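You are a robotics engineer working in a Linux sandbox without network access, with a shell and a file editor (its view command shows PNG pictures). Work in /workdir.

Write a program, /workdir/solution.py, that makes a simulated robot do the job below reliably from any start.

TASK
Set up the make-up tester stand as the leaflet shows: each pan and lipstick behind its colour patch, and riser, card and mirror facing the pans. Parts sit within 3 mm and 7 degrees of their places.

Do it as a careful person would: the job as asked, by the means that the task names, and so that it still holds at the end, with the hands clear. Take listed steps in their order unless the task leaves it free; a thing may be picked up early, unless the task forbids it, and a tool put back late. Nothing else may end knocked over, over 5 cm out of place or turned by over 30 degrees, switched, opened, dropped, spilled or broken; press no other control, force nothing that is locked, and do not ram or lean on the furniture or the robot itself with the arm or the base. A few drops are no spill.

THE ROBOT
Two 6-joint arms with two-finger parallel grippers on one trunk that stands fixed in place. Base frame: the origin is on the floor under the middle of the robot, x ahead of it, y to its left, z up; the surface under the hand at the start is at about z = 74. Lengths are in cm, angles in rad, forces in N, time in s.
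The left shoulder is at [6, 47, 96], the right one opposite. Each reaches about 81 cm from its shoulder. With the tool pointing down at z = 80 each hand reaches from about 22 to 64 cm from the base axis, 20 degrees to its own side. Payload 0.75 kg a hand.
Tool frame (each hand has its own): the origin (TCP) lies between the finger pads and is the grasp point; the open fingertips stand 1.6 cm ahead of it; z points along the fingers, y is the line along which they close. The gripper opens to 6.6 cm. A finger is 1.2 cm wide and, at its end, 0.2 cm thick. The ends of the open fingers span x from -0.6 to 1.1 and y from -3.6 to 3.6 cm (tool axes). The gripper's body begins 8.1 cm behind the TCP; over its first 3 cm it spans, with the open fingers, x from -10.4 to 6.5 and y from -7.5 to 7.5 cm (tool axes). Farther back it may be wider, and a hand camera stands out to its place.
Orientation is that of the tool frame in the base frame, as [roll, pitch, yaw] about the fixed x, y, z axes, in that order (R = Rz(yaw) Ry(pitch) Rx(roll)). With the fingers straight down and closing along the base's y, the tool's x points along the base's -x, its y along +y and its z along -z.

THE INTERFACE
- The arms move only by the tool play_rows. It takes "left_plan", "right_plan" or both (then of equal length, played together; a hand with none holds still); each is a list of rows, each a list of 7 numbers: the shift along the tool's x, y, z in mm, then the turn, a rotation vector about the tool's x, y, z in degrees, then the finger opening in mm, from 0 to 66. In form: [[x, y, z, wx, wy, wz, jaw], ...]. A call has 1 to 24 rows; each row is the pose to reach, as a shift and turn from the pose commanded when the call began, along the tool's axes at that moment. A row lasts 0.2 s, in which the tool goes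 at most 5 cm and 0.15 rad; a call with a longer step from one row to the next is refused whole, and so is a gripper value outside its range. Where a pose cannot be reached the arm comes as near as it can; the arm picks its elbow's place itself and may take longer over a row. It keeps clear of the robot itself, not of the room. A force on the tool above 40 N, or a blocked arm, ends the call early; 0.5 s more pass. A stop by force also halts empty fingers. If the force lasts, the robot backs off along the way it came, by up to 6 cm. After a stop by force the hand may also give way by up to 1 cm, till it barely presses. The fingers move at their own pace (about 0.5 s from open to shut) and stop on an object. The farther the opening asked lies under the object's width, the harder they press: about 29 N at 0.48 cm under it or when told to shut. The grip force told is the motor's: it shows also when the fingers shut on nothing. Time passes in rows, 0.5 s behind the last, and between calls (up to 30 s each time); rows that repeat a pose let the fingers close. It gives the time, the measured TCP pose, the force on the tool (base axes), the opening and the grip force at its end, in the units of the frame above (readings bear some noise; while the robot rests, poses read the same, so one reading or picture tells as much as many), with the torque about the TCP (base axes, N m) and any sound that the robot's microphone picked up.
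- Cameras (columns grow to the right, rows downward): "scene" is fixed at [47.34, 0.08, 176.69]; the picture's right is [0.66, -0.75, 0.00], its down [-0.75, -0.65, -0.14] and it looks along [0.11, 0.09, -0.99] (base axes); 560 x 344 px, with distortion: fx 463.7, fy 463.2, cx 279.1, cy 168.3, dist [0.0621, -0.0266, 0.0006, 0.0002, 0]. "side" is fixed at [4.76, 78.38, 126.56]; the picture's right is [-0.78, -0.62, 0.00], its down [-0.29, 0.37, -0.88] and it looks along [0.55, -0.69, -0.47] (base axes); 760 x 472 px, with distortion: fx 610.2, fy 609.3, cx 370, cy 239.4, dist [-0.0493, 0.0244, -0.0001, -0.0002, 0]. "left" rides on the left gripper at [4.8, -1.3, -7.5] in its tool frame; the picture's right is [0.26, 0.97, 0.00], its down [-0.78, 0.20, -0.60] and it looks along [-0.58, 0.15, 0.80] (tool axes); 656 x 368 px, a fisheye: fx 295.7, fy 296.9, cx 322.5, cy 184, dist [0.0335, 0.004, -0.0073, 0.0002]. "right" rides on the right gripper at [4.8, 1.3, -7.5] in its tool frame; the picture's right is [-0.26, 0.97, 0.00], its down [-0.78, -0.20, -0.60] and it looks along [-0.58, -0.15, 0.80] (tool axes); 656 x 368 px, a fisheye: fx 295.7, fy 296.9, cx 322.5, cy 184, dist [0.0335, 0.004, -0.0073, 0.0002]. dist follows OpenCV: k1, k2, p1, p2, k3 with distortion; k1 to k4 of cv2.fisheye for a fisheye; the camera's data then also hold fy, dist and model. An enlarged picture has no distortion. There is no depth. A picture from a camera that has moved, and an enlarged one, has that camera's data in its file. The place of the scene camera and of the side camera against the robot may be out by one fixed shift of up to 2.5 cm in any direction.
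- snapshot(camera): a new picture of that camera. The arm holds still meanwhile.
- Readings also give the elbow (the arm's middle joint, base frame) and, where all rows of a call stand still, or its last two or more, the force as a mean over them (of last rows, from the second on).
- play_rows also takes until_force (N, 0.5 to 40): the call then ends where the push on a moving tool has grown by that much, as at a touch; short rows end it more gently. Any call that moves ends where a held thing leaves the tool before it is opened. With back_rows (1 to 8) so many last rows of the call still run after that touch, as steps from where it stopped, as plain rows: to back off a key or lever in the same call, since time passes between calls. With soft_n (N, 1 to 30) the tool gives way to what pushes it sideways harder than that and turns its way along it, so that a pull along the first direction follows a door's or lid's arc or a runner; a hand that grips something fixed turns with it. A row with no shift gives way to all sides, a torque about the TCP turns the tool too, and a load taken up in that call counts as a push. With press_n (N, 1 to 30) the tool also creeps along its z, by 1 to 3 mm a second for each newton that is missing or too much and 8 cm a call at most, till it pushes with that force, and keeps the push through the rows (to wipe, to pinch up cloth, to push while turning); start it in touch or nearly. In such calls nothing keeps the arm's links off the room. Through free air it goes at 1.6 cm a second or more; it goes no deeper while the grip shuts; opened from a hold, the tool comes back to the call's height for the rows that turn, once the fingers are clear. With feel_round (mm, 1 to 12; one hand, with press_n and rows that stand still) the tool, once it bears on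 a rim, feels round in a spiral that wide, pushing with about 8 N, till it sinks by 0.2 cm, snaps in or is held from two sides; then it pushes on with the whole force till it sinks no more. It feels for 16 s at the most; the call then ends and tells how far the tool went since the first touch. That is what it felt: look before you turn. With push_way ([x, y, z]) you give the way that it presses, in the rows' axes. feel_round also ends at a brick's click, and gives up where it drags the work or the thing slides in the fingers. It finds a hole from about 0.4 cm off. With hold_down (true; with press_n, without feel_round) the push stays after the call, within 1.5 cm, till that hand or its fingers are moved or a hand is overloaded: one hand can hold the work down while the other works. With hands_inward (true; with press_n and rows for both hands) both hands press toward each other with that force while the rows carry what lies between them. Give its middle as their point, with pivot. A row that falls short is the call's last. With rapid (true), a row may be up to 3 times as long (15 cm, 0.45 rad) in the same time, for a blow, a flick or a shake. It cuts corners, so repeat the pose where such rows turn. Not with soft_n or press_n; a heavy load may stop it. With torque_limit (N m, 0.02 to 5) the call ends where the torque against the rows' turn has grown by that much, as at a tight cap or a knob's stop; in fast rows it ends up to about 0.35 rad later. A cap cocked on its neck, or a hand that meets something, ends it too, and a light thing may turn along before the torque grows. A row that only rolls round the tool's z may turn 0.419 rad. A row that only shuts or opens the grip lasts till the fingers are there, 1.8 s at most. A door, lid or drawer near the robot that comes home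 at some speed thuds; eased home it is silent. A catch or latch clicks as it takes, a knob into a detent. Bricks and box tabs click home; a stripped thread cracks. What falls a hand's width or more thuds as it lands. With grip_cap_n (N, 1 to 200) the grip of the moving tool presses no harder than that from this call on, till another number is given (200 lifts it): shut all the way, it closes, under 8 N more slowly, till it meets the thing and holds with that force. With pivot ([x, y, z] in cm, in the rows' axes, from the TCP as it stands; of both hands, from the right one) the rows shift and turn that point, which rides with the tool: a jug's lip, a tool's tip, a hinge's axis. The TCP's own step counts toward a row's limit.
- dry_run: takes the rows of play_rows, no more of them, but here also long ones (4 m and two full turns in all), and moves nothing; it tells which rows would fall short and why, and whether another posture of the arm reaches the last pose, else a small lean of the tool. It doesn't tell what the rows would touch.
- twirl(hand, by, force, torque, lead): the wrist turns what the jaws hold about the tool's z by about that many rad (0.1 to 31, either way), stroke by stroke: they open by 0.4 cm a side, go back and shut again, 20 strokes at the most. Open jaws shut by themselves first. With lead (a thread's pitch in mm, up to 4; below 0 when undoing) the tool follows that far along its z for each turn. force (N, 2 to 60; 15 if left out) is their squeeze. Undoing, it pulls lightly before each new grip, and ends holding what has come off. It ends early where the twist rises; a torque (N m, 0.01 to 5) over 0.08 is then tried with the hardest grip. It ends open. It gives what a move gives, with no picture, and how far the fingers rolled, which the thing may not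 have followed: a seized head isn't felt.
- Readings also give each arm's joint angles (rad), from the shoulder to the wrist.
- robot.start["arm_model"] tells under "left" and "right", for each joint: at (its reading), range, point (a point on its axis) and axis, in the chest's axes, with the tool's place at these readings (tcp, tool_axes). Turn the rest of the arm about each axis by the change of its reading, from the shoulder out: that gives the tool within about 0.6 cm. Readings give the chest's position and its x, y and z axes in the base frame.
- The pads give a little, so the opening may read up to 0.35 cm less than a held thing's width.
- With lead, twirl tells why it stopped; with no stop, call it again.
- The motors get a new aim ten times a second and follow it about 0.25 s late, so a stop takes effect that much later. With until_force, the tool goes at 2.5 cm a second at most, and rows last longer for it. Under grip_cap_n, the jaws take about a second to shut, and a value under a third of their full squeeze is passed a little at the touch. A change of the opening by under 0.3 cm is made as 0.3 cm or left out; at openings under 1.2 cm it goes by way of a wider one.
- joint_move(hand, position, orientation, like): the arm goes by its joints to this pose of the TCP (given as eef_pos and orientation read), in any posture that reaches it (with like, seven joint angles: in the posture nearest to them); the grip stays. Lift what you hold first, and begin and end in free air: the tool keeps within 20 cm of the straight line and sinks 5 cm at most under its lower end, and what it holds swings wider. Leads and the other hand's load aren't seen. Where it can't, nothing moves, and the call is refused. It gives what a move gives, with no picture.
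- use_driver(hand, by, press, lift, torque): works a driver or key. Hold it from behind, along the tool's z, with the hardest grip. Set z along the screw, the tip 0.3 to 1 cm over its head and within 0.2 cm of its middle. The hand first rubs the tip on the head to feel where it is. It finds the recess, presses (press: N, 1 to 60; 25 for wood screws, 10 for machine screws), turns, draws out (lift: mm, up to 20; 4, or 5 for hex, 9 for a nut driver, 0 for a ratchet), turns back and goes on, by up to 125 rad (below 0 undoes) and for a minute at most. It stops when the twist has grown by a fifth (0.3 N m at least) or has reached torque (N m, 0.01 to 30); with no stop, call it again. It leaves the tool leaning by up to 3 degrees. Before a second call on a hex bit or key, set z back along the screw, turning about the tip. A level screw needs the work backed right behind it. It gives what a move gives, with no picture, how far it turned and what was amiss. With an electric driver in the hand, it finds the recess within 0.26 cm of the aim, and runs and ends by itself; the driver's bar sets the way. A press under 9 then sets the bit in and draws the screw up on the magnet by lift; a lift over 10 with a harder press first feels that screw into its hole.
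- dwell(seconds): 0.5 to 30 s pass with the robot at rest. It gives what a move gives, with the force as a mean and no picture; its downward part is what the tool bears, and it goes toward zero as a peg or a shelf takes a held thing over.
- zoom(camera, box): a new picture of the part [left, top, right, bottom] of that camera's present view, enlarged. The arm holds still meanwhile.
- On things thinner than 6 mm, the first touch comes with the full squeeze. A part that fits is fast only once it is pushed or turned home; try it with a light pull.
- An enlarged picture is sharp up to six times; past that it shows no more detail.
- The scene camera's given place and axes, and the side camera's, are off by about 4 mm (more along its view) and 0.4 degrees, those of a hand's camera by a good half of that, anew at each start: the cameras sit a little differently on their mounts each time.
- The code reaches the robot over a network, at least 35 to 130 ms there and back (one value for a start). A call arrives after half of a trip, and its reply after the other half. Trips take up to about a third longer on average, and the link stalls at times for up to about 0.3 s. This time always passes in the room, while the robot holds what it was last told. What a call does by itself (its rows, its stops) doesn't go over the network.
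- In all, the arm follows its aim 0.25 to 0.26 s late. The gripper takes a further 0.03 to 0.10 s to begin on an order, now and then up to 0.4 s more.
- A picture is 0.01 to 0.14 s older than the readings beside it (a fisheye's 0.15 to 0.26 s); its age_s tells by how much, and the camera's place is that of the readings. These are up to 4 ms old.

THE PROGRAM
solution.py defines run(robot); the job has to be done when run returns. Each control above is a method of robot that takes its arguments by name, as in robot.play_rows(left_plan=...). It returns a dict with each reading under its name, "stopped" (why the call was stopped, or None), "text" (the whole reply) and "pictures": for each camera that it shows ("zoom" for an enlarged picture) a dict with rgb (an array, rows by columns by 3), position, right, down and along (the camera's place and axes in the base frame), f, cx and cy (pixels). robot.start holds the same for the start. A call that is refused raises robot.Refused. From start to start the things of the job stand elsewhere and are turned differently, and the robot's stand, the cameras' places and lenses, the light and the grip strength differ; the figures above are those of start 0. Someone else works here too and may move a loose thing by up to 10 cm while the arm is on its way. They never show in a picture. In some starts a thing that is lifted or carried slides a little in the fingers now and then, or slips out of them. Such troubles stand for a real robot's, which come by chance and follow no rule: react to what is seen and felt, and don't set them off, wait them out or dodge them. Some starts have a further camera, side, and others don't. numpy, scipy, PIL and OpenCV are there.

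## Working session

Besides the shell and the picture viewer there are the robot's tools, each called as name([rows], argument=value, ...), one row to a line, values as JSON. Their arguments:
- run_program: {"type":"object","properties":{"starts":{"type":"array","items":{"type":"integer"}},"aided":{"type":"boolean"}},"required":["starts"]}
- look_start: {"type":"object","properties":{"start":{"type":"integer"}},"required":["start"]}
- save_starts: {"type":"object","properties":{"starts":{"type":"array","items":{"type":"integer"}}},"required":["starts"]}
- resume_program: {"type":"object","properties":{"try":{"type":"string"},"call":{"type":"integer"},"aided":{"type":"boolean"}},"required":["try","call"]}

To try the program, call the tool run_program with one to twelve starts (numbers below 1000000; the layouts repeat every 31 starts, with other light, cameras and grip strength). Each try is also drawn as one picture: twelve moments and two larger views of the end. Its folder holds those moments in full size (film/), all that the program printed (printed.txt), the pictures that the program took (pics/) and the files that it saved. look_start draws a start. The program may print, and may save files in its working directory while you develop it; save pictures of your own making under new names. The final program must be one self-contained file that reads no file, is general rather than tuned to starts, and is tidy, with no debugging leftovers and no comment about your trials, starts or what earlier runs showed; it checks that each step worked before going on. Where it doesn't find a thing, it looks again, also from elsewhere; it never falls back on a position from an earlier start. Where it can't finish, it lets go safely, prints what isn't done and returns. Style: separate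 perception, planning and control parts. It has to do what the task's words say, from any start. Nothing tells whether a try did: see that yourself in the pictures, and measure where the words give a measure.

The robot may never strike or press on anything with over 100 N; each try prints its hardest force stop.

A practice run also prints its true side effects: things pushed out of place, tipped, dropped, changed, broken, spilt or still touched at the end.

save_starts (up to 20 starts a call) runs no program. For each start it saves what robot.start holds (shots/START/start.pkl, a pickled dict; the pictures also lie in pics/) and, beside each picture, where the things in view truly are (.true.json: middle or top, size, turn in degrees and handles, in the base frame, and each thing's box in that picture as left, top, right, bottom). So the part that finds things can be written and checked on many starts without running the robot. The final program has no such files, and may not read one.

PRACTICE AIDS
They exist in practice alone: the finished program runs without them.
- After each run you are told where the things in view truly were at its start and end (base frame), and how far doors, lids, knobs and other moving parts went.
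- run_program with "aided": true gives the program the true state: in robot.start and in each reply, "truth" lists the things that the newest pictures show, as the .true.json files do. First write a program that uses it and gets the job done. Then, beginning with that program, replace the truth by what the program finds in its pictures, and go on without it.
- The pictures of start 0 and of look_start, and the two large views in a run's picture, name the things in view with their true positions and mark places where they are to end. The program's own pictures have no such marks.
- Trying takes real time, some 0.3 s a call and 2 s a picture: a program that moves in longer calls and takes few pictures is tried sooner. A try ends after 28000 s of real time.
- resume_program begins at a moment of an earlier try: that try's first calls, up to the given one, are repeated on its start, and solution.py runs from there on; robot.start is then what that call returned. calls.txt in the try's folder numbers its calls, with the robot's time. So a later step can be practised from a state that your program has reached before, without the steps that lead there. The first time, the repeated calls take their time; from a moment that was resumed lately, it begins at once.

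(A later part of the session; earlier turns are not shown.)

run_program(starts=[0])

```text
start 0: the program ran to its end; ended at 36 s after 40 calls; force stops 0; side effects: none; picture: runs/005_start0/film.png
truly, at the start (base frame, cm): white tester base middle [54.0, 14.5, 76.1], turned -94.0 degrees; black lipstick riser middle [39.1, 9.6, 75.4], turned -94.0 degrees; blue eyeshadow pan middle [39.6, 33.1, 74.7], turned -70.0 degrees; grey eyeshadow pan middle [40.9, 28.2, 74.7], turned -74.0 degrees; brown eyeshadow pan middle [48.6, 30.8, 74.7], turned -81.0 degrees; pink eyeshadow pan middle [42.0, 39.2, 74.7], turned -69.0 degrees; orange eyeshadow pan middle [55.6, 31.0, 74.7], turned 11.0 degrees; green eyeshadow pan middle [55.1, 38.6, 74.7], turned 54.0 degrees; gold eyeshadow pan middle [61.3, 30.4, 74.7], turned 174.0 degrees; purple eyeshadow pan middle [65.0, 41.6, 74.7], turned -102.0 degrees; orange tester lipstick middle [38.9, -7.3, 77.7], turned -117.0 degrees; purple tester lipstick middle [39.6, -1.2, 77.7], turned -62.0 degrees; red tester lipstick middle [42.9, -7.1, 77.7], turned -68.0 degrees; pink tester lipstick middle [47.6, -10.5, 77.7], turned -108.0 degrees; big blusher brush middle [54.4, -10.2, 80.9], turned -72.0 degrees; slim eyeshadow brush middle [55.8, -14.5, 80.7], turned -72.0 degrees
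truly, at the end (base frame, cm): white tester base middle [54.0, 14.5, 76.1], turned -94.0 degrees; black lipstick riser middle [39.1, 9.6, 75.4], turned -94.0 degrees; blue eyeshadow pan middle [39.6, 33.1, 74.7], turned -70.0 degrees; grey eyeshadow pan middle [40.9, 28.2, 74.7], turned -74.0 degrees; brown eyeshadow pan middle [48.6, 30.8, 74.7], turned -81.0 degrees; pink eyeshadow pan middle [42.0, 39.2, 74.7], turned -69.0 degrees; orange eyeshadow pan middle [55.6, 31.0, 74.7], turned 11.0 degrees; green eyeshadow pan middle [55.1, 38.6, 74.7], turned 54.0 degrees; gold eyeshadow pan middle [61.3, 30.4, 74.7], turned 174.0 degrees; purple eyeshadow pan middle [65.0, 41.6, 74.7], turned -102.0 degrees; orange tester lipstick middle [38.9, -7.3, 77.7], turned -117.0 degrees; purple tester lipstick middle [39.6, -1.2, 77.7], turned -62.0 degrees; red tester lipstick middle [42.9, -7.1, 77.7], turned -68.0 degrees; pink tester lipstick middle [47.6, -10.5, 77.7], turned -108.0 degrees; big blusher brush middle [54.4, -10.2, 80.9], turned -72.0 degrees; slim eyeshadow brush middle [55.8, -14.5, 80.7], turned -72.0 degrees
 0.4 [] [-7.5, 7.3, -0.1]
snap 1.1 (dict_keys(['stopped', 'text', 'taken', 'pictures']), 'taken')
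left n 3 err [-0.13 -0.33 -0.03] [-0.09 -0.29 -0.09] t 3.8 real 0.47 [] [-12.7, 7.7, -1.0]
left n 2 err [ 0.16 -0.01 -0.08] [-0.21 -0.29 -0.09] t 4.7 real 0.4 [] [-11.0, 6.8, -0.3]
snap 1.01 
left n 2 err [ 0.36 -0.01  0.53] [-0.09 -0.    0.03] t 5.7 real 0.64 [] [3.6, -1.5, 3.3]
left n 2 err [-0.07  0.06 -0.36] [ 0.03  0.17 -0.03] t 6.7 real 0.83 [] [4.1, -3.0, 3.0]
snap 0.98 
left n 4 err [-0.21  0.28 -0.14] [ 0.09  0.29 -0.09] t 8.1 real 0.57 [] [-15.6, 12.5, -1.6]
left n 2 err [ 0.02 -0.14 -0.08] [ 0.09  0.11 -0.03] t 9.1 real 0.38 [] [-4.7, 5.3, 2.3]
snap 0.95 
left n 3 err [-0.07 -0.31 -0.06] [-0.1  -0.17  0.59] t 10.3 real 0.55 [] [-20.0, 12.4, -0.1]
left n 2 err [-0.09  0.13 -0.83] [ 0.25  0.61 -0.1 ] t 11.2 real 0.37 [] [11.7, -7.5, 1.6]
snap 0.97 
left n 8 err [-0.04 -0.02 -0.88] [0.59 0.99 0.12] t 13.4 real 0.89 [] [13.8, -8.4, -2.3]
left n 2 err [-0.03  0.13  0.08] [-0.06  0.07 -0.4 ] t 14.4 real 0.42 [] [14.4, -7.9, -0.9]
snap 1.02 
left n 10 err [ 0.57 -0.08  0.61] [-0.44 -1.41 -0.12] t 17.0 real 0.99 [] [3.9, -6.1, -2.6]
left n 2 err [ 0.02 -0.09  0.37] [-0.29 -0.78  0.35] t 18.0 real 0.63 [] [2.9, -3.8, -1.5]
snap 1.03 
left n 7 err [-0.51 -0.23  0.28] [-0.21  0.   -0.49] t 20.0 real 0.85 [] [-9.2, 4.9, 0.6]
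left n 2 err [ 0.03  0.09 -0.03] [-0.26  0.4   0.09] t 20.9 real 0.39 [] [-9.6, 3.5, 1.7]
snap 0.93 
left n 4 err [ 0.    0.13 -0.07] [ 0.03 -0.33  0.08] t 22.3 real 0.57 [] [-13.1, 3.7, -1.1]
left n 2 err [0.09 0.09 0.01] [ 0.09  0.18 -0.06] t 23.3 real 0.58 [] [-14.5, 4.6, -1.5]
snap 0.96 
left n 7 err [ 0.27 -0.33 -0.55] [-0.09  1.38  0.09] t 25.3 real 0.85 [] [9.1, -2.5, 1.8]
right n 4 err [-0.31  0.21  1.06] [ 0.84 -0.34  0.1 ] t 26.7 real 0.51 [] [0.8, 2.6, 4.3]
right n 2 err [ 0.11 -0.04  0.02] [ 0.09 -0.28  0.05] t 27.6 real 0.4 [] [0.6, 2.2, 3.9]
snap 1.2 
right n 4 err [ 0.25 -0.41 -1.81] [-1.82  1.6  -0.58] t 29.0 real 0.58 [] [7.5, 9.8, -3.6]
right n 2 err [ 0.01  0.12 -0.01] [-0.03 -0.39  0.07] t 30.0 real 0.49 [] [7.0, 8.9, -2.5]
snap 1.09 
right n 5 err [-0.38  0.03  1.34] [ 1.19 -1.1   0.42] t 31.6 real 0.82 [] [-7.0, -9.3, -0.7]
right n 2 err [-0.01  0.    0.08] [-0.09  0.22 -0.11] t 32.6 real 0.5 [] [-8.0, -10.5, -0.1]
snap 1.0 
right n 6 err [ 0.13  0.15 -0.08] [-0.09  0.08 -0.  ] t 34.7 real 1.07 [] [-13.7, -14.0, -2.9]
right n 2 err [ 0.03  0.04 -0.96] [-0.69  0.79  0.12] t 35.6 real 0.72 [] [9.2, 10.4, 2.3]
snap 0.93
```

```bash
cd /workdir; d=$(ls -d runs/* | tail -1); tail -n +22 $d/printed.txt; ls $d/pics | wc -l
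```

```text
chest axes: [[1.0, 0.0, 0.0], [0.0, 1.0, 0.0], [0.0, 0.0, 1.0]] dict_keys(['stopped', 'text', 't', 'left_eef_pos', 'left_orientation', 'left_force', 'left_wrist_torque', 'left_gripper_width', 'left_finger_force', 'left_joint angles', 'left_elbow', 'right_eef_pos', 'right_orientation', 'right_force', 'right_wrist_torque', 'right_gripper_width', 'right_finger_force', 'right_joint angles', 'right_elbow', "left joints allow a turn about the tool's z of", 'chest position', 'chest axes', 'pictures'])
left n 2 err [-0.03 -0.04  0.  ] [ 0.21 -0.06  0.02] t 2.6 real 0.4 [] [-7.5, 7.3, -0.1]
snap 1.1 (dict_keys(['stopped', 'text', 'taken', 'pictures']), 'taken')
left n 3 err [-0.13 -0.33 -0.03] [-0.09 -0.29 -0.09] t 3.8 real 0.47 [] [-12.7, 7.7, -1.0]
left n 2 err [ 0.16 -0.01 -0.08] [-0.21 -0.29 -0.09] t 4.7 real 0.4 [] [-11.0, 6.8, -0.3]
snap 1.01 
left n 2 err [ 0.36 -0.01  0.53] [-0.09 -0.    0.03] t 5.7 real 0.64 [] [3.6, -1.5, 3.3]
left n 2 err [-0.07  0.06 -0.36] [ 0.03  0.17 -0.03] t 6.7 real 0.83 [] [4.1, -3.0, 3.0]
snap 0.98 
left n 4 err [-0.21  0.28 -0.14] [ 0.09  0.29 -0.09] t 8.1 real 0.57 [] [-15.6, 12.5, -1.6]
left n 2 err [ 0.02 -0.14 -0.08] [ 0.09  0.11 -0.03] t 9.1 real 0.38 [] [-4.7, 5.3, 2.3]
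snap 0.95 
left n 3 err [-0.07 -0.31 -0.06] [-0.1  -0.17  0.59] t 10.3 real 0.55 [] [-20.0, 12.4, -0.1]
left n 2 err [-0.09  0.13 -0.83] [ 0.25  0.61 -0.1 ] t 11.2 real 0.37 [] [11.7, -7.5, 1.6]
snap 0.97 
left n 8 err [-0.04 -0.02 -0.88] [0.59 0.99 0.12] t 13.4 real 0.89 [] [13.8, -8.4, -2.3]
left n 2 err [-0.03  0.13  0.08] [-0.06  0.07 -0.4 ] t 14.4 real 0.42 [] [14.4, -7.9, -0.9]
snap 1.02 
left n 10 err [ 0.57 -0.08  0.61] [-0.44 -1.41 -0.12] t 17.0 real 0.99 [] [3.9, -6.1, -2.6]
left n 2 err [ 0.02 -0.09  0.37] [-0.29 -0.78  0.35] t 18.0 real 0.63 [] [2.9, -3.8, -1.5]
snap 1.03 
left n 7 err [-0.51 -0.23  0.28] [-0.21  0.   -0.49] t 20.0 real 0.85 [] [-9.2, 4.9, 0.6]
left n 2 err [ 0.03  0.09 -0.03] [-0.26  0.4   0.09] t 20.9 real 0.39 [] [-9.6, 3.5, 1.7]
snap 0.93 
left n 4 err [ 0.    0.13 -0.07] [ 0.03 -0.33  0.08] t 22.3 real 0.57 [] [-13.1, 3.7, -1.1]
left n 2 err [0.09 0.09 0.01] [ 0.09  0.18 -0.06] t 23.3 real 0.58 [] [-14.5, 4.6, -1.5]
snap 0.96 
left n 7 err [ 0.27 -0.33 -0.55] [-0.09  1.38  0.09] t 25.3 real 0.85 [] [9.1, -2.5, 1.8]
right n 4 err [-0.31  0.21  1.06] [ 0.84 -0.34  0.1 ] t 26.7 real 0.51 [] [0.8, 2.6, 4.3]
right n 2 err [ 0.11 -0.04  0.02] [ 0.09 -0.28  0.05] t 27.6 real 0.4 [] [0.6, 2.2, 3.9]
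snap 1.2 
right n 4 err [ 0.25 -0.41 -1.81] [-1.82  1.6  -0.58] t 29.0 real 0.58 [] [7.5, 9.8, -3.6]
right n 2 err [ 0.01  0.12 -0.01] [-0.03 -0.39  0.07] t 30.0 real 0.49 [] [7.0, 8.9, -2.5]
snap 1.09 
right n 5 err [-0.38  0.03  1.34] [ 1.19 -1.1   0.42] t 31.6 real 0.82 [] [-7.0, -9.3, -0.7]
right n 2 err [-0.01  0.    0.08] [-0.09  0.22 -0.11] t 32.6 real 0.5 [] [-8.0, -10.5, -0.1]
snap 1.0 
right n 6 err [ 0.13  0.15 -0.08] [-0.09  0.08 -0.  ] t 34.7 real 1.07 [] [-13.7, -14.0, -2.9]
right n 2 err [ 0.03  0.04 -0.96] [-0.69  0.79  0.12] t 35.6 real 0.72 [] [9.2, 10.4, 2.3]
snap 0.93 
34
```

```bash
cd /workdir; cat > tmp/mont.py <<'EOF'
import numpy as np, cv2
from PIL import Image, ImageDraw
def montage(ims, path, cols=2, labels=None, scale=1.0):
    ims=[np.asarray(i) for i in ims]
    if scale!=1: ims=[cv2.resize(i,None,fx=scale,fy=scale,interpolation=cv2.INTER_AREA if scale<1 else cv2.INTER_CUBIC) for i in ims]
    h=max(i.shape[0] for i in ims); w=max(i.shape[1] for i in ims)
    W=Image.new('RGB',(w*min(cols,len(ims)),h*((len(ims)+cols-1)//cols)))
    for j,i in enumerate(ims):
        im=Image.fromarray(i)
        ImageDraw.Draw(im).text((4,4),str(labels[j] if labels else j),fill='yellow')
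        W.paste(im,(w*(j%cols),h*(j//cols)))
    W.save(path)
EOF
python3 - <<'EOF'
import sys; sys.path.insert(0,'tmp')
from mont import *
import pickle
L=pickle.load(open('runs/005_start0/log.pkl','rb'))
montage([L[i][1]['rgb'] for i in (0,1,2,4,6,7,9,10)],'tmp/m.png')
EOF
```

```text
(no output)
```

View /workdir/tmp/m.png

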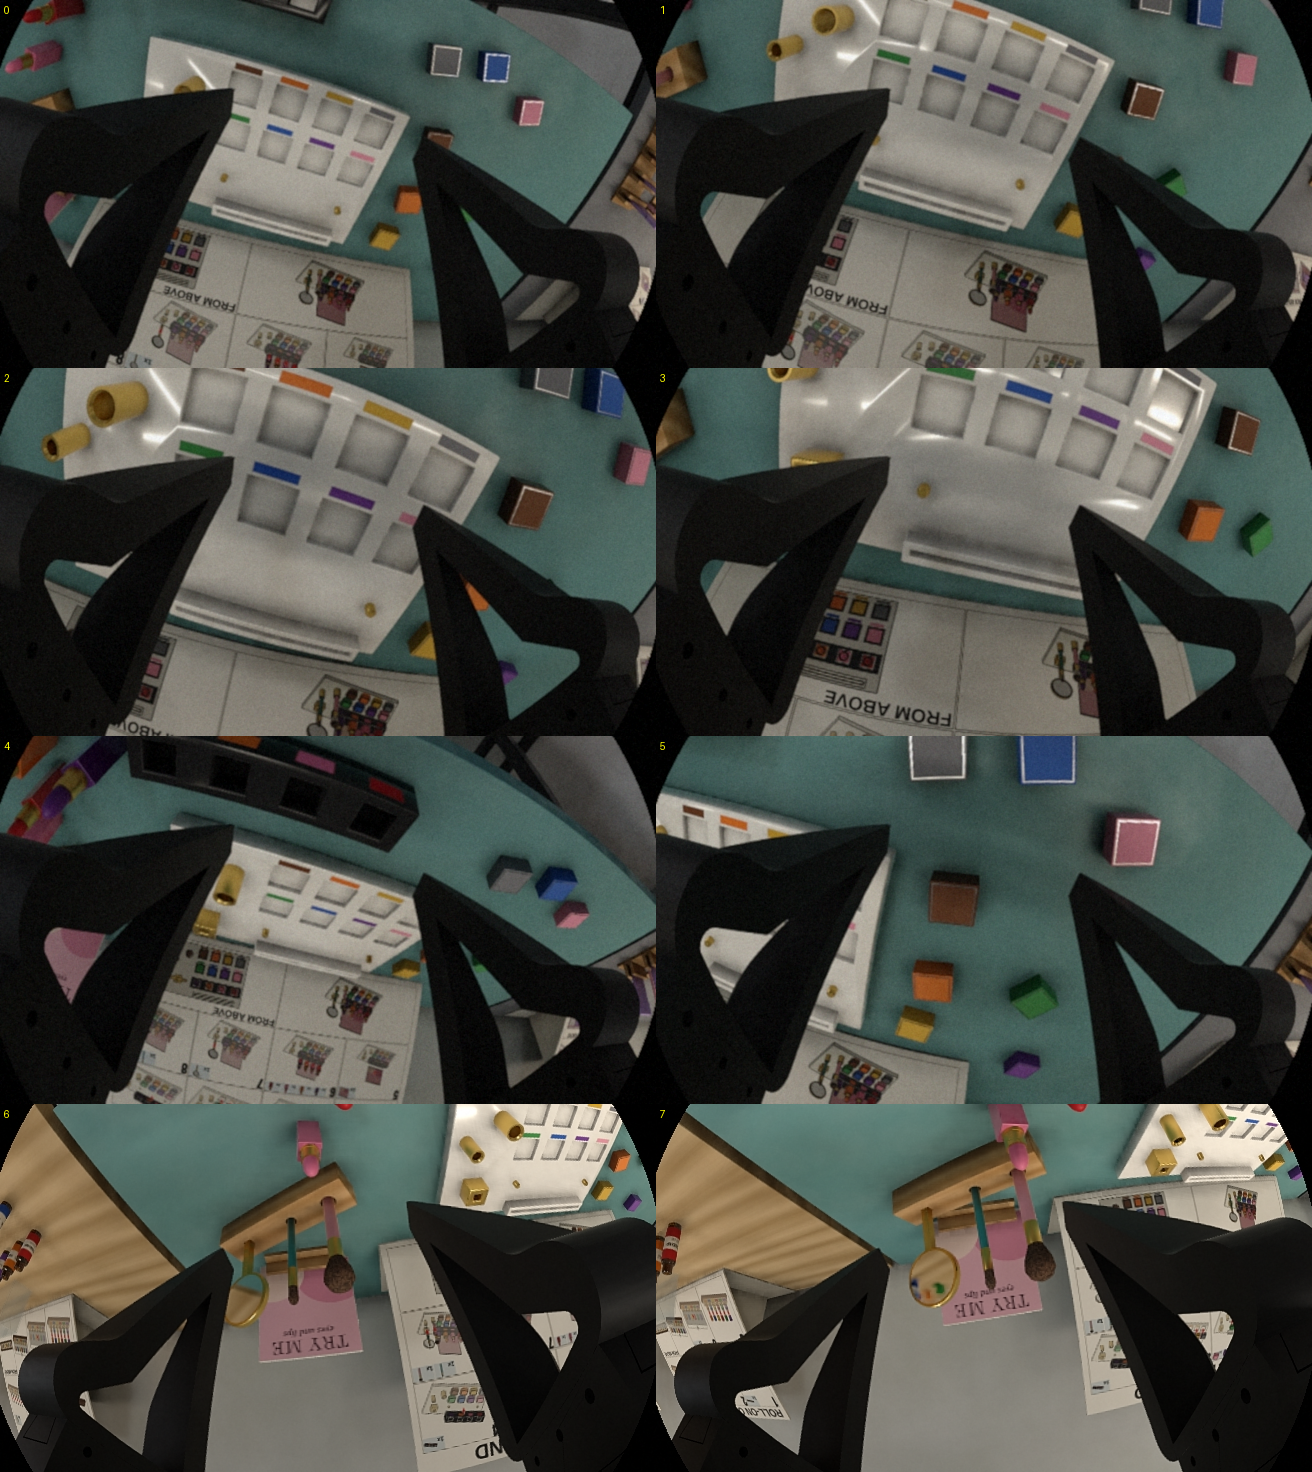

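```bash
cd /workdir; cat > tmp/ex.py <<'EOF'
import numpy as np, time, os, pickle, cv2
from scipy.spatial.transform import Rotation as Rot
def pose(r, h):
    return np.array(r[h+'_eef_pos']), Rot.from_euler('xyz', r[h+'_orientation']).as_matrix()
def down(yaw=0, pitch=0, roll=0):
    return (Rot.from_euler('z', yaw, degrees=True) * Rot.from_euler('y', pitch, degrees=True)* Rot.from_euler('x', roll, degrees=True)).as_matrix() @ np.diag([-1., 1, -1])
def project(c, P):
    P=np.atleast_2d(np.asarray(P,float))
    q=(P-c['position'])@np.array([c['right'],c['down'],c['along']]).T
    K=np.array([[c['f'],0,c['cx']],[0,c.get('fy',c['f']),c['cy']],[0,0,1]])
    if c.get('model')=='fisheye':
        return cv2.fisheye.projectPoints(q[None],np.zeros(3),np.zeros(3),K,np.array(c['dist']))[0][0]
    return cv2.projectPoints(q,np.zeros(3),np.zeros(3),K,np.array(c.get('dist',np.zeros(5))))[0][:,0]
class X:
    def __init__(s, robot):
        s.robot=robot; s.r=robot.start; s.log=[]; s.jaw={'left':66,'right':66}
    def move(s, h, p, R, jaw=None, rep=1, **kw):
        if jaw is not None: s.jaw[h]=jaw
        for _ in range(rep):
            p0, R0 = pose(s.r, h)
            d = R0.T @ (np.array(p) - p0) * 10
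            w = Rot.from_matrix(R0.T @ R).as_rotvec(degrees=True)
            n = int(max(np.linalg.norm(d) / 30, np.linalg.norm(w) / 7, 1)) + 1
            rows = [[*(d * k / n), *(w * k / n), s.jaw[h]] for k in range(1, n + 1)]
            s.r = s.robot.play_rows(**{h + '_plan': [[float(x) for x in q] for q in rows]}, **kw)
        if s.r['stopped']: print('stopped', s.r['stopped'])
    def rows(s,h,rows,**kw):
        s.r = s.robot.play_rows(**{h + '_plan': [[float(x) for x in q] for q in rows]}, **kw)
        if s.r['stopped']: print('stopped', s.r['stopped'])
        return s.r
    def keep(s, name, pic):
        s.log.append((name, dict(pic), {k: v for k, v in s.r.items() if k not in('pictures','text')}))
        return pic
    def snap(s, cam, name=None):
        return s.keep(name or cam, s.robot.snapshot(camera=cam)['pictures'][cam])
    def zoom(s, cam, box, name=None):
        return s.keep(name or cam+'_zoom', s.robot.zoom(camera=cam, box=[int(b) for b in box])['pictures']['zoom'])
    def zoom_at(s, cam, P, half, name=None):
        c=s.robot.start['pictures'][cam]
        u=project(c,P)[0]; r=half*c['f']/np.linalg.norm(np.array(P)-c['position'])
        h,w=c['rgb'].shape[:2]
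        return s.zoom(cam,[max(u[0]-r,0),max(u[1]-r,0),min(u[0]+r,w),min(u[1]+r,h)],name)
    def save(s):
        pickle.dump(s.log, open('log.pkl', 'wb'))
EOF
cat > solution.py <<'EOF'
import sys; sys.path.insert(0,'/workdir/tmp')
from ex import *
def run(robot):
    x=X(robot)
    T={t['name']:t for t in robot.start['truth']}
    x.move('left',[25,50,104],down()); x.move('right',[25,-45,104],down())
    b=np.array(T['white tester base']['centre']); b[2]=75
    br=np.array(T['big blusher brush']['centre']); sl=np.array(T['slim eyeshadow brush']['centre'])
    for cam in ['scene','side']:
        x.snap(cam)
        x.zoom_at(cam,b,15,cam+'_base')
        for dx,dy in [(-3,6),(-3,-6),(4,6),(4,-6)]:
            x.zoom_at(cam,b+[dx,dy,0],6.5,cam+'_tile')
        x.zoom_at(cam,T['black lipstick riser']['centre'],8,cam+'_riser')
        x.zoom_at(cam,sl,9,cam+'_holder')
        x.zoom_at(cam,sl+[12,0,0],10,cam+'_card')
        x.zoom_at(cam,T['red tester lipstick']['centre'],6,cam+'_lip')
    x.save()
EOF
```

```text
(no output)
```

run_program(starts=[21,22], aided=true)

```text
start 21: the program ran to its end; ended at 8 s after 22 calls; force stops 0; side effects: none; picture: runs/006_start21/film.png
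truly, at the start (base frame, cm): white tester base middle [53.8, 12.5, 76.1], turned -95.0 degrees; black lipstick riser middle [39.5, 13.1, 75.4], turned -92.0 degrees; blue eyeshadow pan middle [44.4, 29.5, 74.7], turned -86.0 degrees; grey eyeshadow pan middle [39.3, 28.3, 74.7], turned -100.0 degrees; brown eyeshadow pan middle [49.0, 29.6, 74.7], turned -86.0 degrees; pink eyeshadow pan middle [44.5, 36.2, 74.7], turned -86.0 degrees; orange eyeshadow pan middle [57.9, 32.1, 74.7], turned -176.0 degrees; green eyeshadow pan middle [51.9, 35.9, 74.7], turned -64.0 degrees; gold eyeshadow pan middle [63.0, 28.5, 74.7], turned -96.0 degrees; purple eyeshadow pan middle [60.5, 41.5, 74.7], turned -80.0 degrees; orange tester lipstick middle [40.3, -0.7, 77.7], turned 48.0 degrees; purple tester lipstick middle [41.9, -7.7, 77.7], turned -59.0 degrees; red tester lipstick middle [46.6, -6.3, 77.7], turned -77.0 degrees; pink tester lipstick middle [50.5, -12.4, 77.7], turned -65.0 degrees; big blusher brush middle [58.9, -6.1, 80.9], turned -98.0 degrees; slim eyeshadow brush middle [58.3, -10.6, 80.7], turned -98.0 degrees
truly, at the end (base frame, cm): white tester base middle [53.8, 12.5, 76.1], turned -95.0 degrees; black lipstick riser middle [39.5, 13.1, 75.4], turned -92.0 degrees; blue eyeshadow pan middle [44.4, 29.5, 74.7], turned -86.0 degrees; grey eyeshadow pan middle [39.3, 28.3, 74.7], turned -100.0 degrees; brown eyeshadow pan middle [49.0, 29.6, 74.7], turned -86.0 degrees; pink eyeshadow pan middle [44.5, 36.2, 74.7], turned -86.0 degrees; orange eyeshadow pan middle [57.9, 32.1, 74.7], turned -176.0 degrees; green eyeshadow pan middle [51.9, 35.9, 74.7], turned -64.0 degrees; gold eyeshadow pan middle [63.0, 28.5, 74.7], turned -96.0 degrees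; purple eyeshadow pan middle [60.5, 41.5, 74.7], turned -80.0 degrees; orange tester lipstick middle [40.3, -0.7, 77.7], turned 48.0 degrees; purple tester lipstick middle [41.9, -7.7, 77.7], turned -59.0 degrees; red tester lipstick middle [46.6, -6.3, 77.7], turned -77.0 degrees; pink tester lipstick middle [50.5, -12.4, 77.7], turned -65.0 degrees; big blusher brush middle [58.9, -6.1, 80.9], turned -98.0 degrees; slim eyeshadow brush middle [58.3, -10.6, 80.7], turned -98.0 degrees

start 22: the program ran to its end; ended at 7 s after 22 calls; force stops 0; side effects: none; picture: runs/006_start22/film.png
truly, at the start (base frame, cm): white tester base middle [57.0, 13.8, 76.1], turned -90.0 degrees; black lipstick riser middle [41.4, 10.3, 75.4], turned -79.0 degrees; blue eyeshadow pan middle [42.4, 30.9, 74.7], turned -94.0 degrees; grey eyeshadow pan middle [41.6, 41.2, 74.7], turned -103.0 degrees; brown eyeshadow pan middle [42.5, 25.7, 74.7], turned -43.0 degrees; pink eyeshadow pan middle [48.8, 29.8, 74.7], turned -84.0 degrees; orange eyeshadow pan middle [57.4, 29.3, 74.7], turned -99.0 degrees; green eyeshadow pan middle [57.3, 38.9, 74.7], turned -66.0 degrees; gold eyeshadow pan middle [62.0, 30.0, 74.7], turned -92.0 degrees; purple eyeshadow pan middle [67.0, 42.1, 74.7], turned -64.0 degrees; orange tester lipstick middle [40.9, -7.4, 77.7], turned 6.0 degrees; purple tester lipstick middle [50.9, -16.5, 77.7], turned 7.0 degrees; red tester lipstick middle [45.9, -7.6, 77.7], turned -95.0 degrees; pink tester lipstick middle [41.6, -3.2, 77.7], turned -76.0 degrees; big blusher brush middle [58.6, -9.0, 80.9], turned -103.0 degrees; slim eyeshadow brush middle [57.6, -13.4, 80.7], turned -103.0 degrees
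truly, at the end (base frame, cm): white tester base middle [57.0, 13.8, 76.1], turned -90.0 degrees; black lipstick riser middle [41.4, 10.3, 75.4], turned -79.0 degrees; blue eyeshadow pan middle [42.4, 30.9, 74.7], turned -94.0 degrees; grey eyeshadow pan middle [41.6, 41.2, 74.7], turned -103.0 degrees; brown eyeshadow pan middle [42.5, 25.7, 74.7], turned -43.0 degrees; pink eyeshadow pan middle [48.8, 29.8, 74.7], turned -84.0 degrees; orange eyeshadow pan middle [57.4, 29.3, 74.7], turned -99.0 degrees; green eyeshadow pan middle [57.3, 38.9, 74.7], turned -66.0 degrees; gold eyeshadow pan middle [62.0, 30.0, 74.7], turned -92.0 degrees; purple eyeshadow pan middle [67.0, 42.1, 74.7], turned -64.0 degrees; orange tester lipstick middle [40.9, -7.4, 77.7], turned 6.0 degrees; purple tester lipstick middle [50.9, -16.5, 77.7], turned 7.0 degrees; red tester lipstick middle [45.9, -7.6, 77.7], turned -95.0 degrees; pink tester lipstick middle [41.6, -3.2, 77.7], turned -76.0 degrees; big blusher brush middle [58.6, -9.0, 80.9], turned -103.0 degrees; slim eyeshadow brush middle [57.6, -13.4, 80.7], turned -103.0 degrees
```

```bash
cd /workdir; python3 - <<'EOF'
import sys; sys.path.insert(0,'tmp')
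from mont import *
import pickle
L=pickle.load(open('runs/006_start21/log.pkl','rb'))
M=pickle.load(open('runs/006_start22/log.pkl','rb'))
def br(i): 
    i=i.astype(float); return np.uint8(255*np.clip(i/np.percentile(i,99.5),0,1)**0.8)
montage([br(M[i][1]['rgb']) for i in (13,15,16,17,18,19)],'tmp/m.png',labels=[13,15,16,17,18,19])
EOF
```

```text
(no output)
```

View /workdir/tmp/m.png

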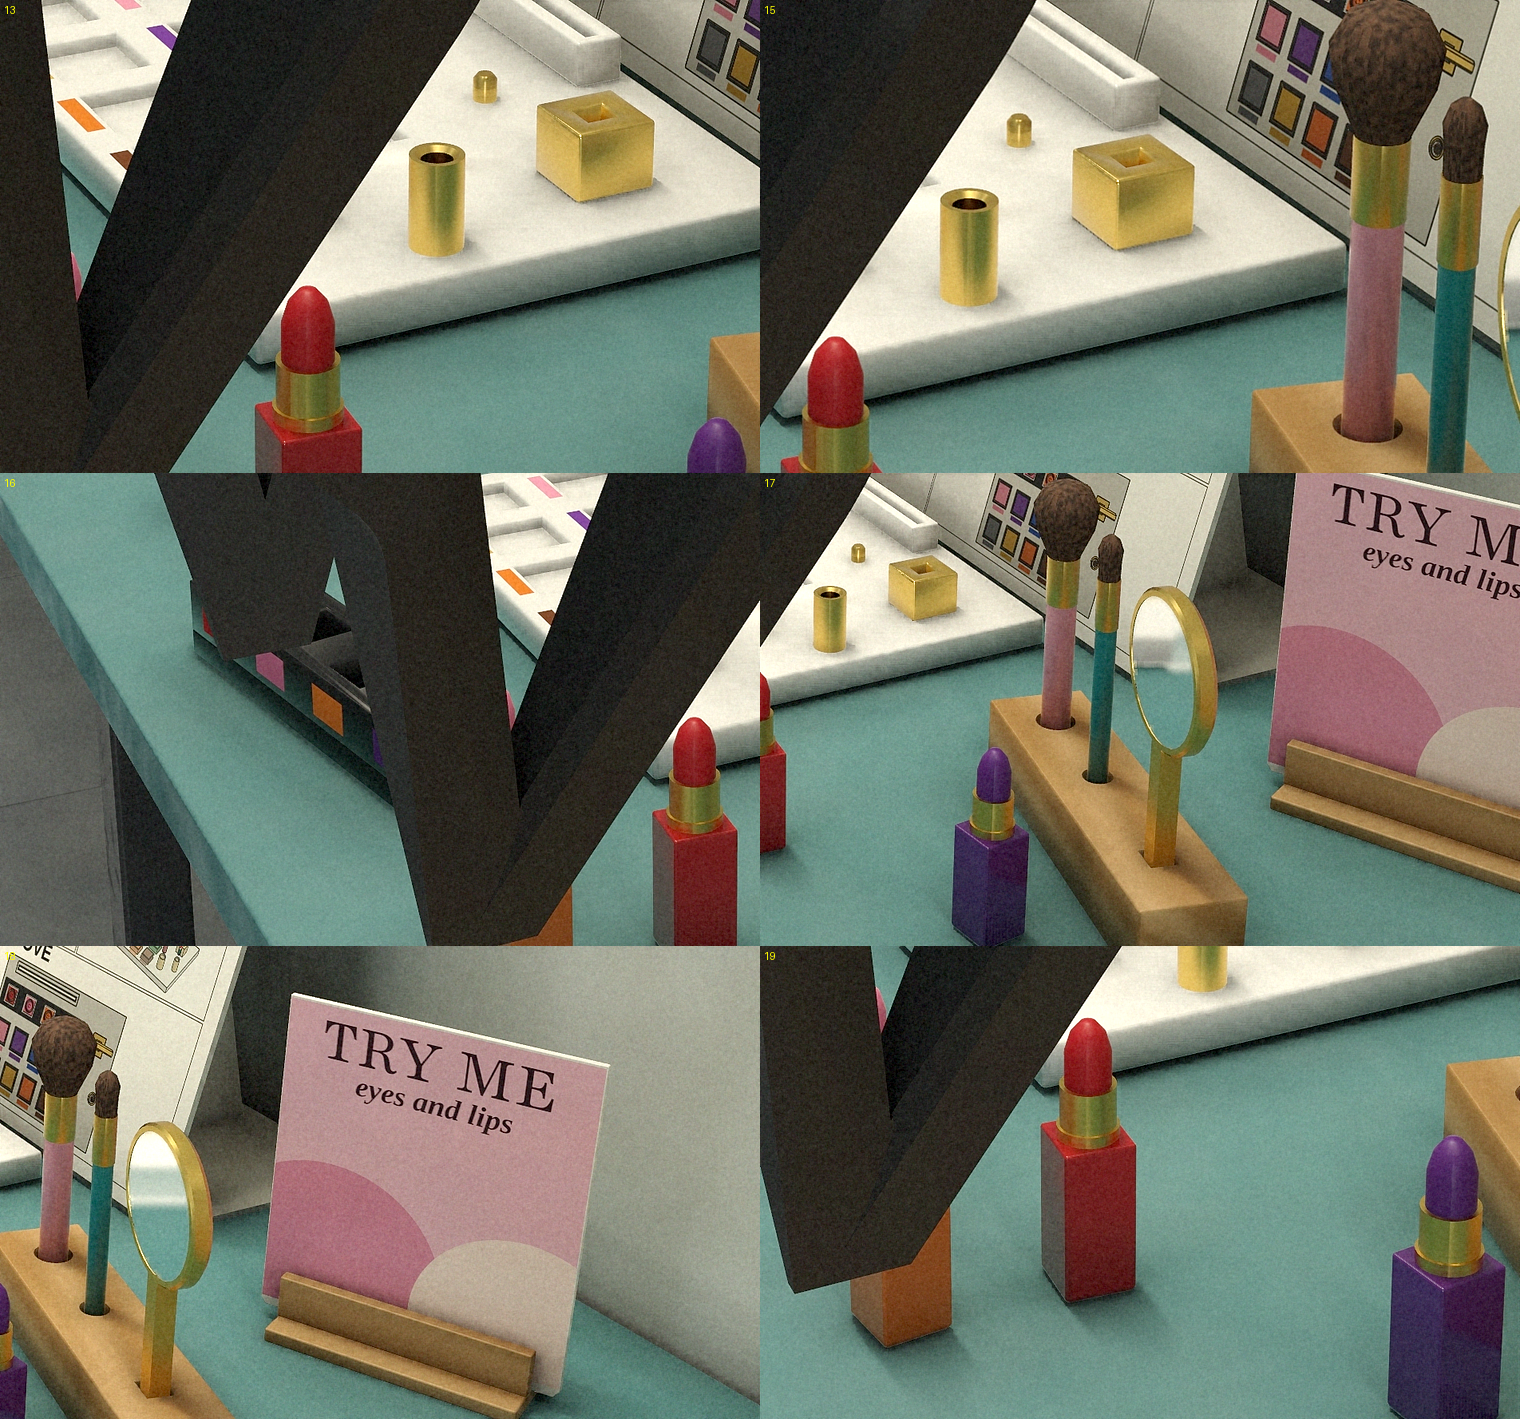

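```bash
cd /workdir; cat > tmp/rect.py <<'EOF'
from ex import *
from mont import *
def rectify(c, origin, ex, ey, ur, vr, res):
    us=np.arange(ur[0],ur[1],res)+res/2; vs=np.arange(vr[1],vr[0],-res)-res/2
    U,V=np.meshgrid(us,vs)
    P=np.asarray(origin)+U[...,None]*ex+V[...,None]*ey
    q=(P-c['position'])@np.array([c['right'],c['down'],c['along']]).T
    if 'dist' in c: uv=project(c,P.reshape(-1,3)).reshape(*U.shape,2)
    else: uv=q[...,:2]/q[...,2:]*c['f']+[c['cx'],c['cy']]
    return cv2.remap(c['rgb'],uv[...,0].astype('f4'),uv[...,1].astype('f4'),cv2.INTER_CUBIC)
def grid(im,ur,vr,res,step=1):
    im=im.copy()
    for u in np.arange(np.ceil(ur[0]),ur[1],step):
        x=int((u-ur[0])/res); im[::6,x]=(255,0,0); cv2.putText(im,f'{u:g}',(x+2,10),0,0.35,(255,255,0))
    for v in np.arange(np.ceil(vr[0]),vr[1],step):
        y=min(int((vr[1]-v)/res),len(im)-1); im[y,::6]=(255,0,0); cv2.putText(im,f'{v:g}',(2,y-2),0,0.35,(255,255,0))
    return im
def br(i): 
    i=i.astype(float); return np.uint8(255*np.clip(i/np.percentile(i,99.5),0,1)**0.8)
EOF
python3 - <<'EOF'
import sys; sys.path.insert(0,'tmp')
from rect import *
L=pickle.load(open('runs/006_start21/log.pkl','rb'))
a=np.radians(-95); ex=np.array([np.cos(a),np.sin(a),0]); ey=np.array([-np.sin(a),np.cos(a),0])
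ur,vr,res=(-13,13),(-9,9),0.02
acc=None
for i in (1,2,3,4,5):
    im=rectify(L[i][1],[53.8,12.5,75.2],ex,ey,ur,vr,res)
    m=cv2.erode((im.sum(2)>0).astype('u1'),np.ones((9,9)))>0
    if acc is None: acc=im
    else: acc[m]=im[m]
Image.fromarray(grid(br(acc),ur,vr,res)).save('tmp/m.png')
EOF
```

```text
(no output)
```

View /workdir/tmp/m.png

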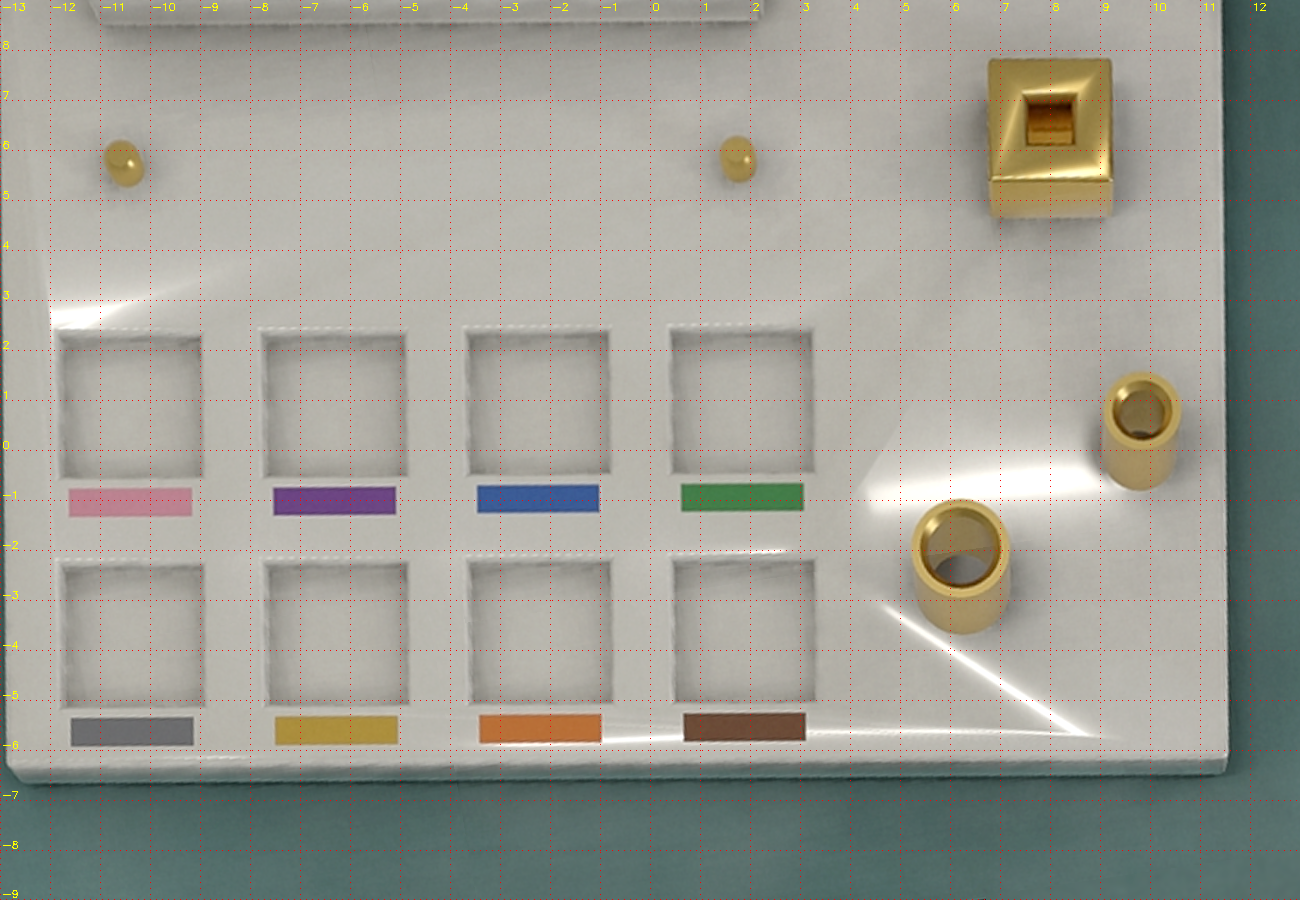

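```bash
cd /workdir
python3 - <<'EOF'
import sys; sys.path.insert(0,'tmp')
from rect import *
import json
ims=[]
for i in range(31):
    s=pickle.load(open(f'shots/{i}/start.pkl','rb'))
    T={}
    for c in ['scene','side','left','right']:
        for t in json.load(open(f'shots/{i}/pics/000_{c}.true.json'))['things']: T[t['name']]=t
    sl=np.array(T['slim eyeshadow brush']['centre'])
    c=s['pictures']['side']
    u=project(c,sl+[5,-3,0])[0]; r=14*c['f']/np.linalg.norm(sl-c['position'])
    im=cv2.getRectSubPix(c['rgb'],(int(2*r),int(1.5*r)),tuple(map(float,u)))
    ims.append(br(cv2.resize(im,(240,180),interpolation=cv2.INTER_CUBIC)))
    if i in (0,1,7,20):
        for h in ('left','right'):
            m=s['arm_model'][h]; p=np.array(m['point']); 
            print(i,h,p[1],np.linalg.norm(p[3]-p[1]).round(2),np.linalg.norm(p[5]-p[3]).round(2),np.linalg.norm(p[5]-m['tcp']).round(2))
montage(ims,'tmp/m.png',cols=7)
EOF
```

```text
0 left [ 6. 47.  0.] 30.59 30.0 19.97
0 right [  6. -47.   0.] 30.58 30.0 19.98
1 left [ 6. 47.  0.] 30.59 29.99 19.97
1 right [  6. -47.   0.] 30.59 30.0 19.97
7 left [ 6. 47.  0.] 30.58 30.0 19.97
7 right [  6. -47.   0.] 30.59 30.0 19.97
20 left [ 6. 47.  0.] 30.59 30.0 19.98
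20 right [  6. -47.   0.] 30.58 30.0 19.97
```

View /workdir/tmp/m.png

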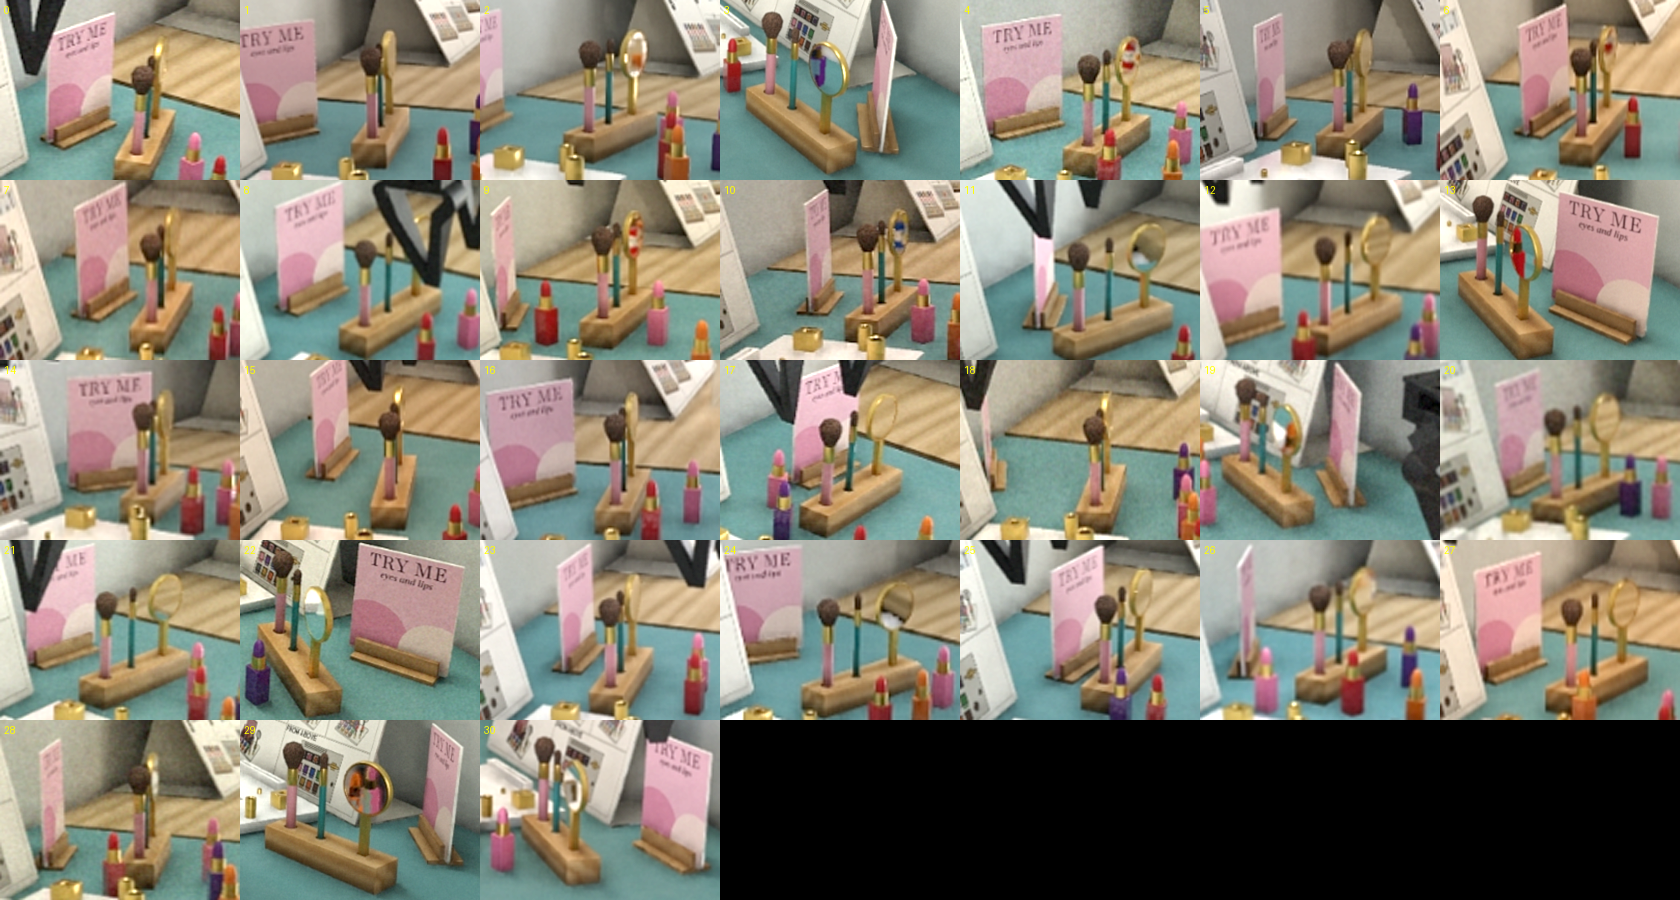

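```bash
cd /workdir; cat > solution.py <<'EOF'
import sys; sys.path.insert(0,'/workdir/tmp')
from ex import *
def run(robot):
    x=X(robot); h='left'
    rng=np.random.default_rng(0)
    out=[]
    R=down(0,-20); p=np.array([50.,18,84])
    r=robot.joint_move(hand=h,position=list(p),orientation=list(Rot.from_matrix(R).as_euler('xyz')))
    print(r['text'])
    x.r=r
    def rec(tag): out.append((tag,p.copy(),R.copy(),{k:v for k,v in x.r.items() if k not in('pictures','text')}))
    rec('jm')
    def go(poses,tag):
        nonlocal p,R
        rows=[[*(R.T@(q-p)*10),*Rot.from_matrix(R.T@S).as_rotvec(degrees=True),66] for q,S in poses]
        x.rows(h,rows); p,R=poses[-1]; rec(tag)
    for ax in range(3):
        for s,n in ((0.2,6),(-0.2,12),(0.2,6)):
            for k in range(n):
                d=np.zeros(3); d[ax]=s
                go([(p+d,R)],f'ax{ax}')
        x.r=robot.dwell(seconds=3); rec('dwell')
    p0=p.copy(); R0=R.copy()
    for k in range(40):
        q=p0+rng.uniform(-1.5,1.5,3); S=Rot.from_rotvec(rng.uniform(-2.2,2.2,3),degrees=True).as_matrix()@R0
        go([((p+q)/2,R0),(q,S)],'rand')
        if k%4==0:
            x.r=robot.dwell(seconds=1); rec('dwell')
            x.snap(h)
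    for k in range(25):
        q=np.array([rng.uniform(38,54),rng.uniform(15,35),rng.uniform(84,94)]); S=down(rng.uniform(-30,30),rng.uniform(-30,0))
        n=10; w=Rot.from_matrix(R.T@S).as_rotvec()
        go([(p+(q-p)*j/n,R@Rot.from_rotvec(w*j/n).as_matrix()) for j in range(1,n+1)],'big')
        x.r=robot.dwell(seconds=1); rec('dwell')
        x.snap(h)
    for j in (66,50,35,27,19,8,3,0):
        x.rows(h,[[0,0,0,0,0,0,j]]*2); x.snap(h,f'jaw{j}'); print(j,x.r['left_gripper_width'],x.r['left_finger_force'])
    pickle.dump(out,open('ident.pkl','wb')); x.save()
EOF
```

```text
(no output)
```

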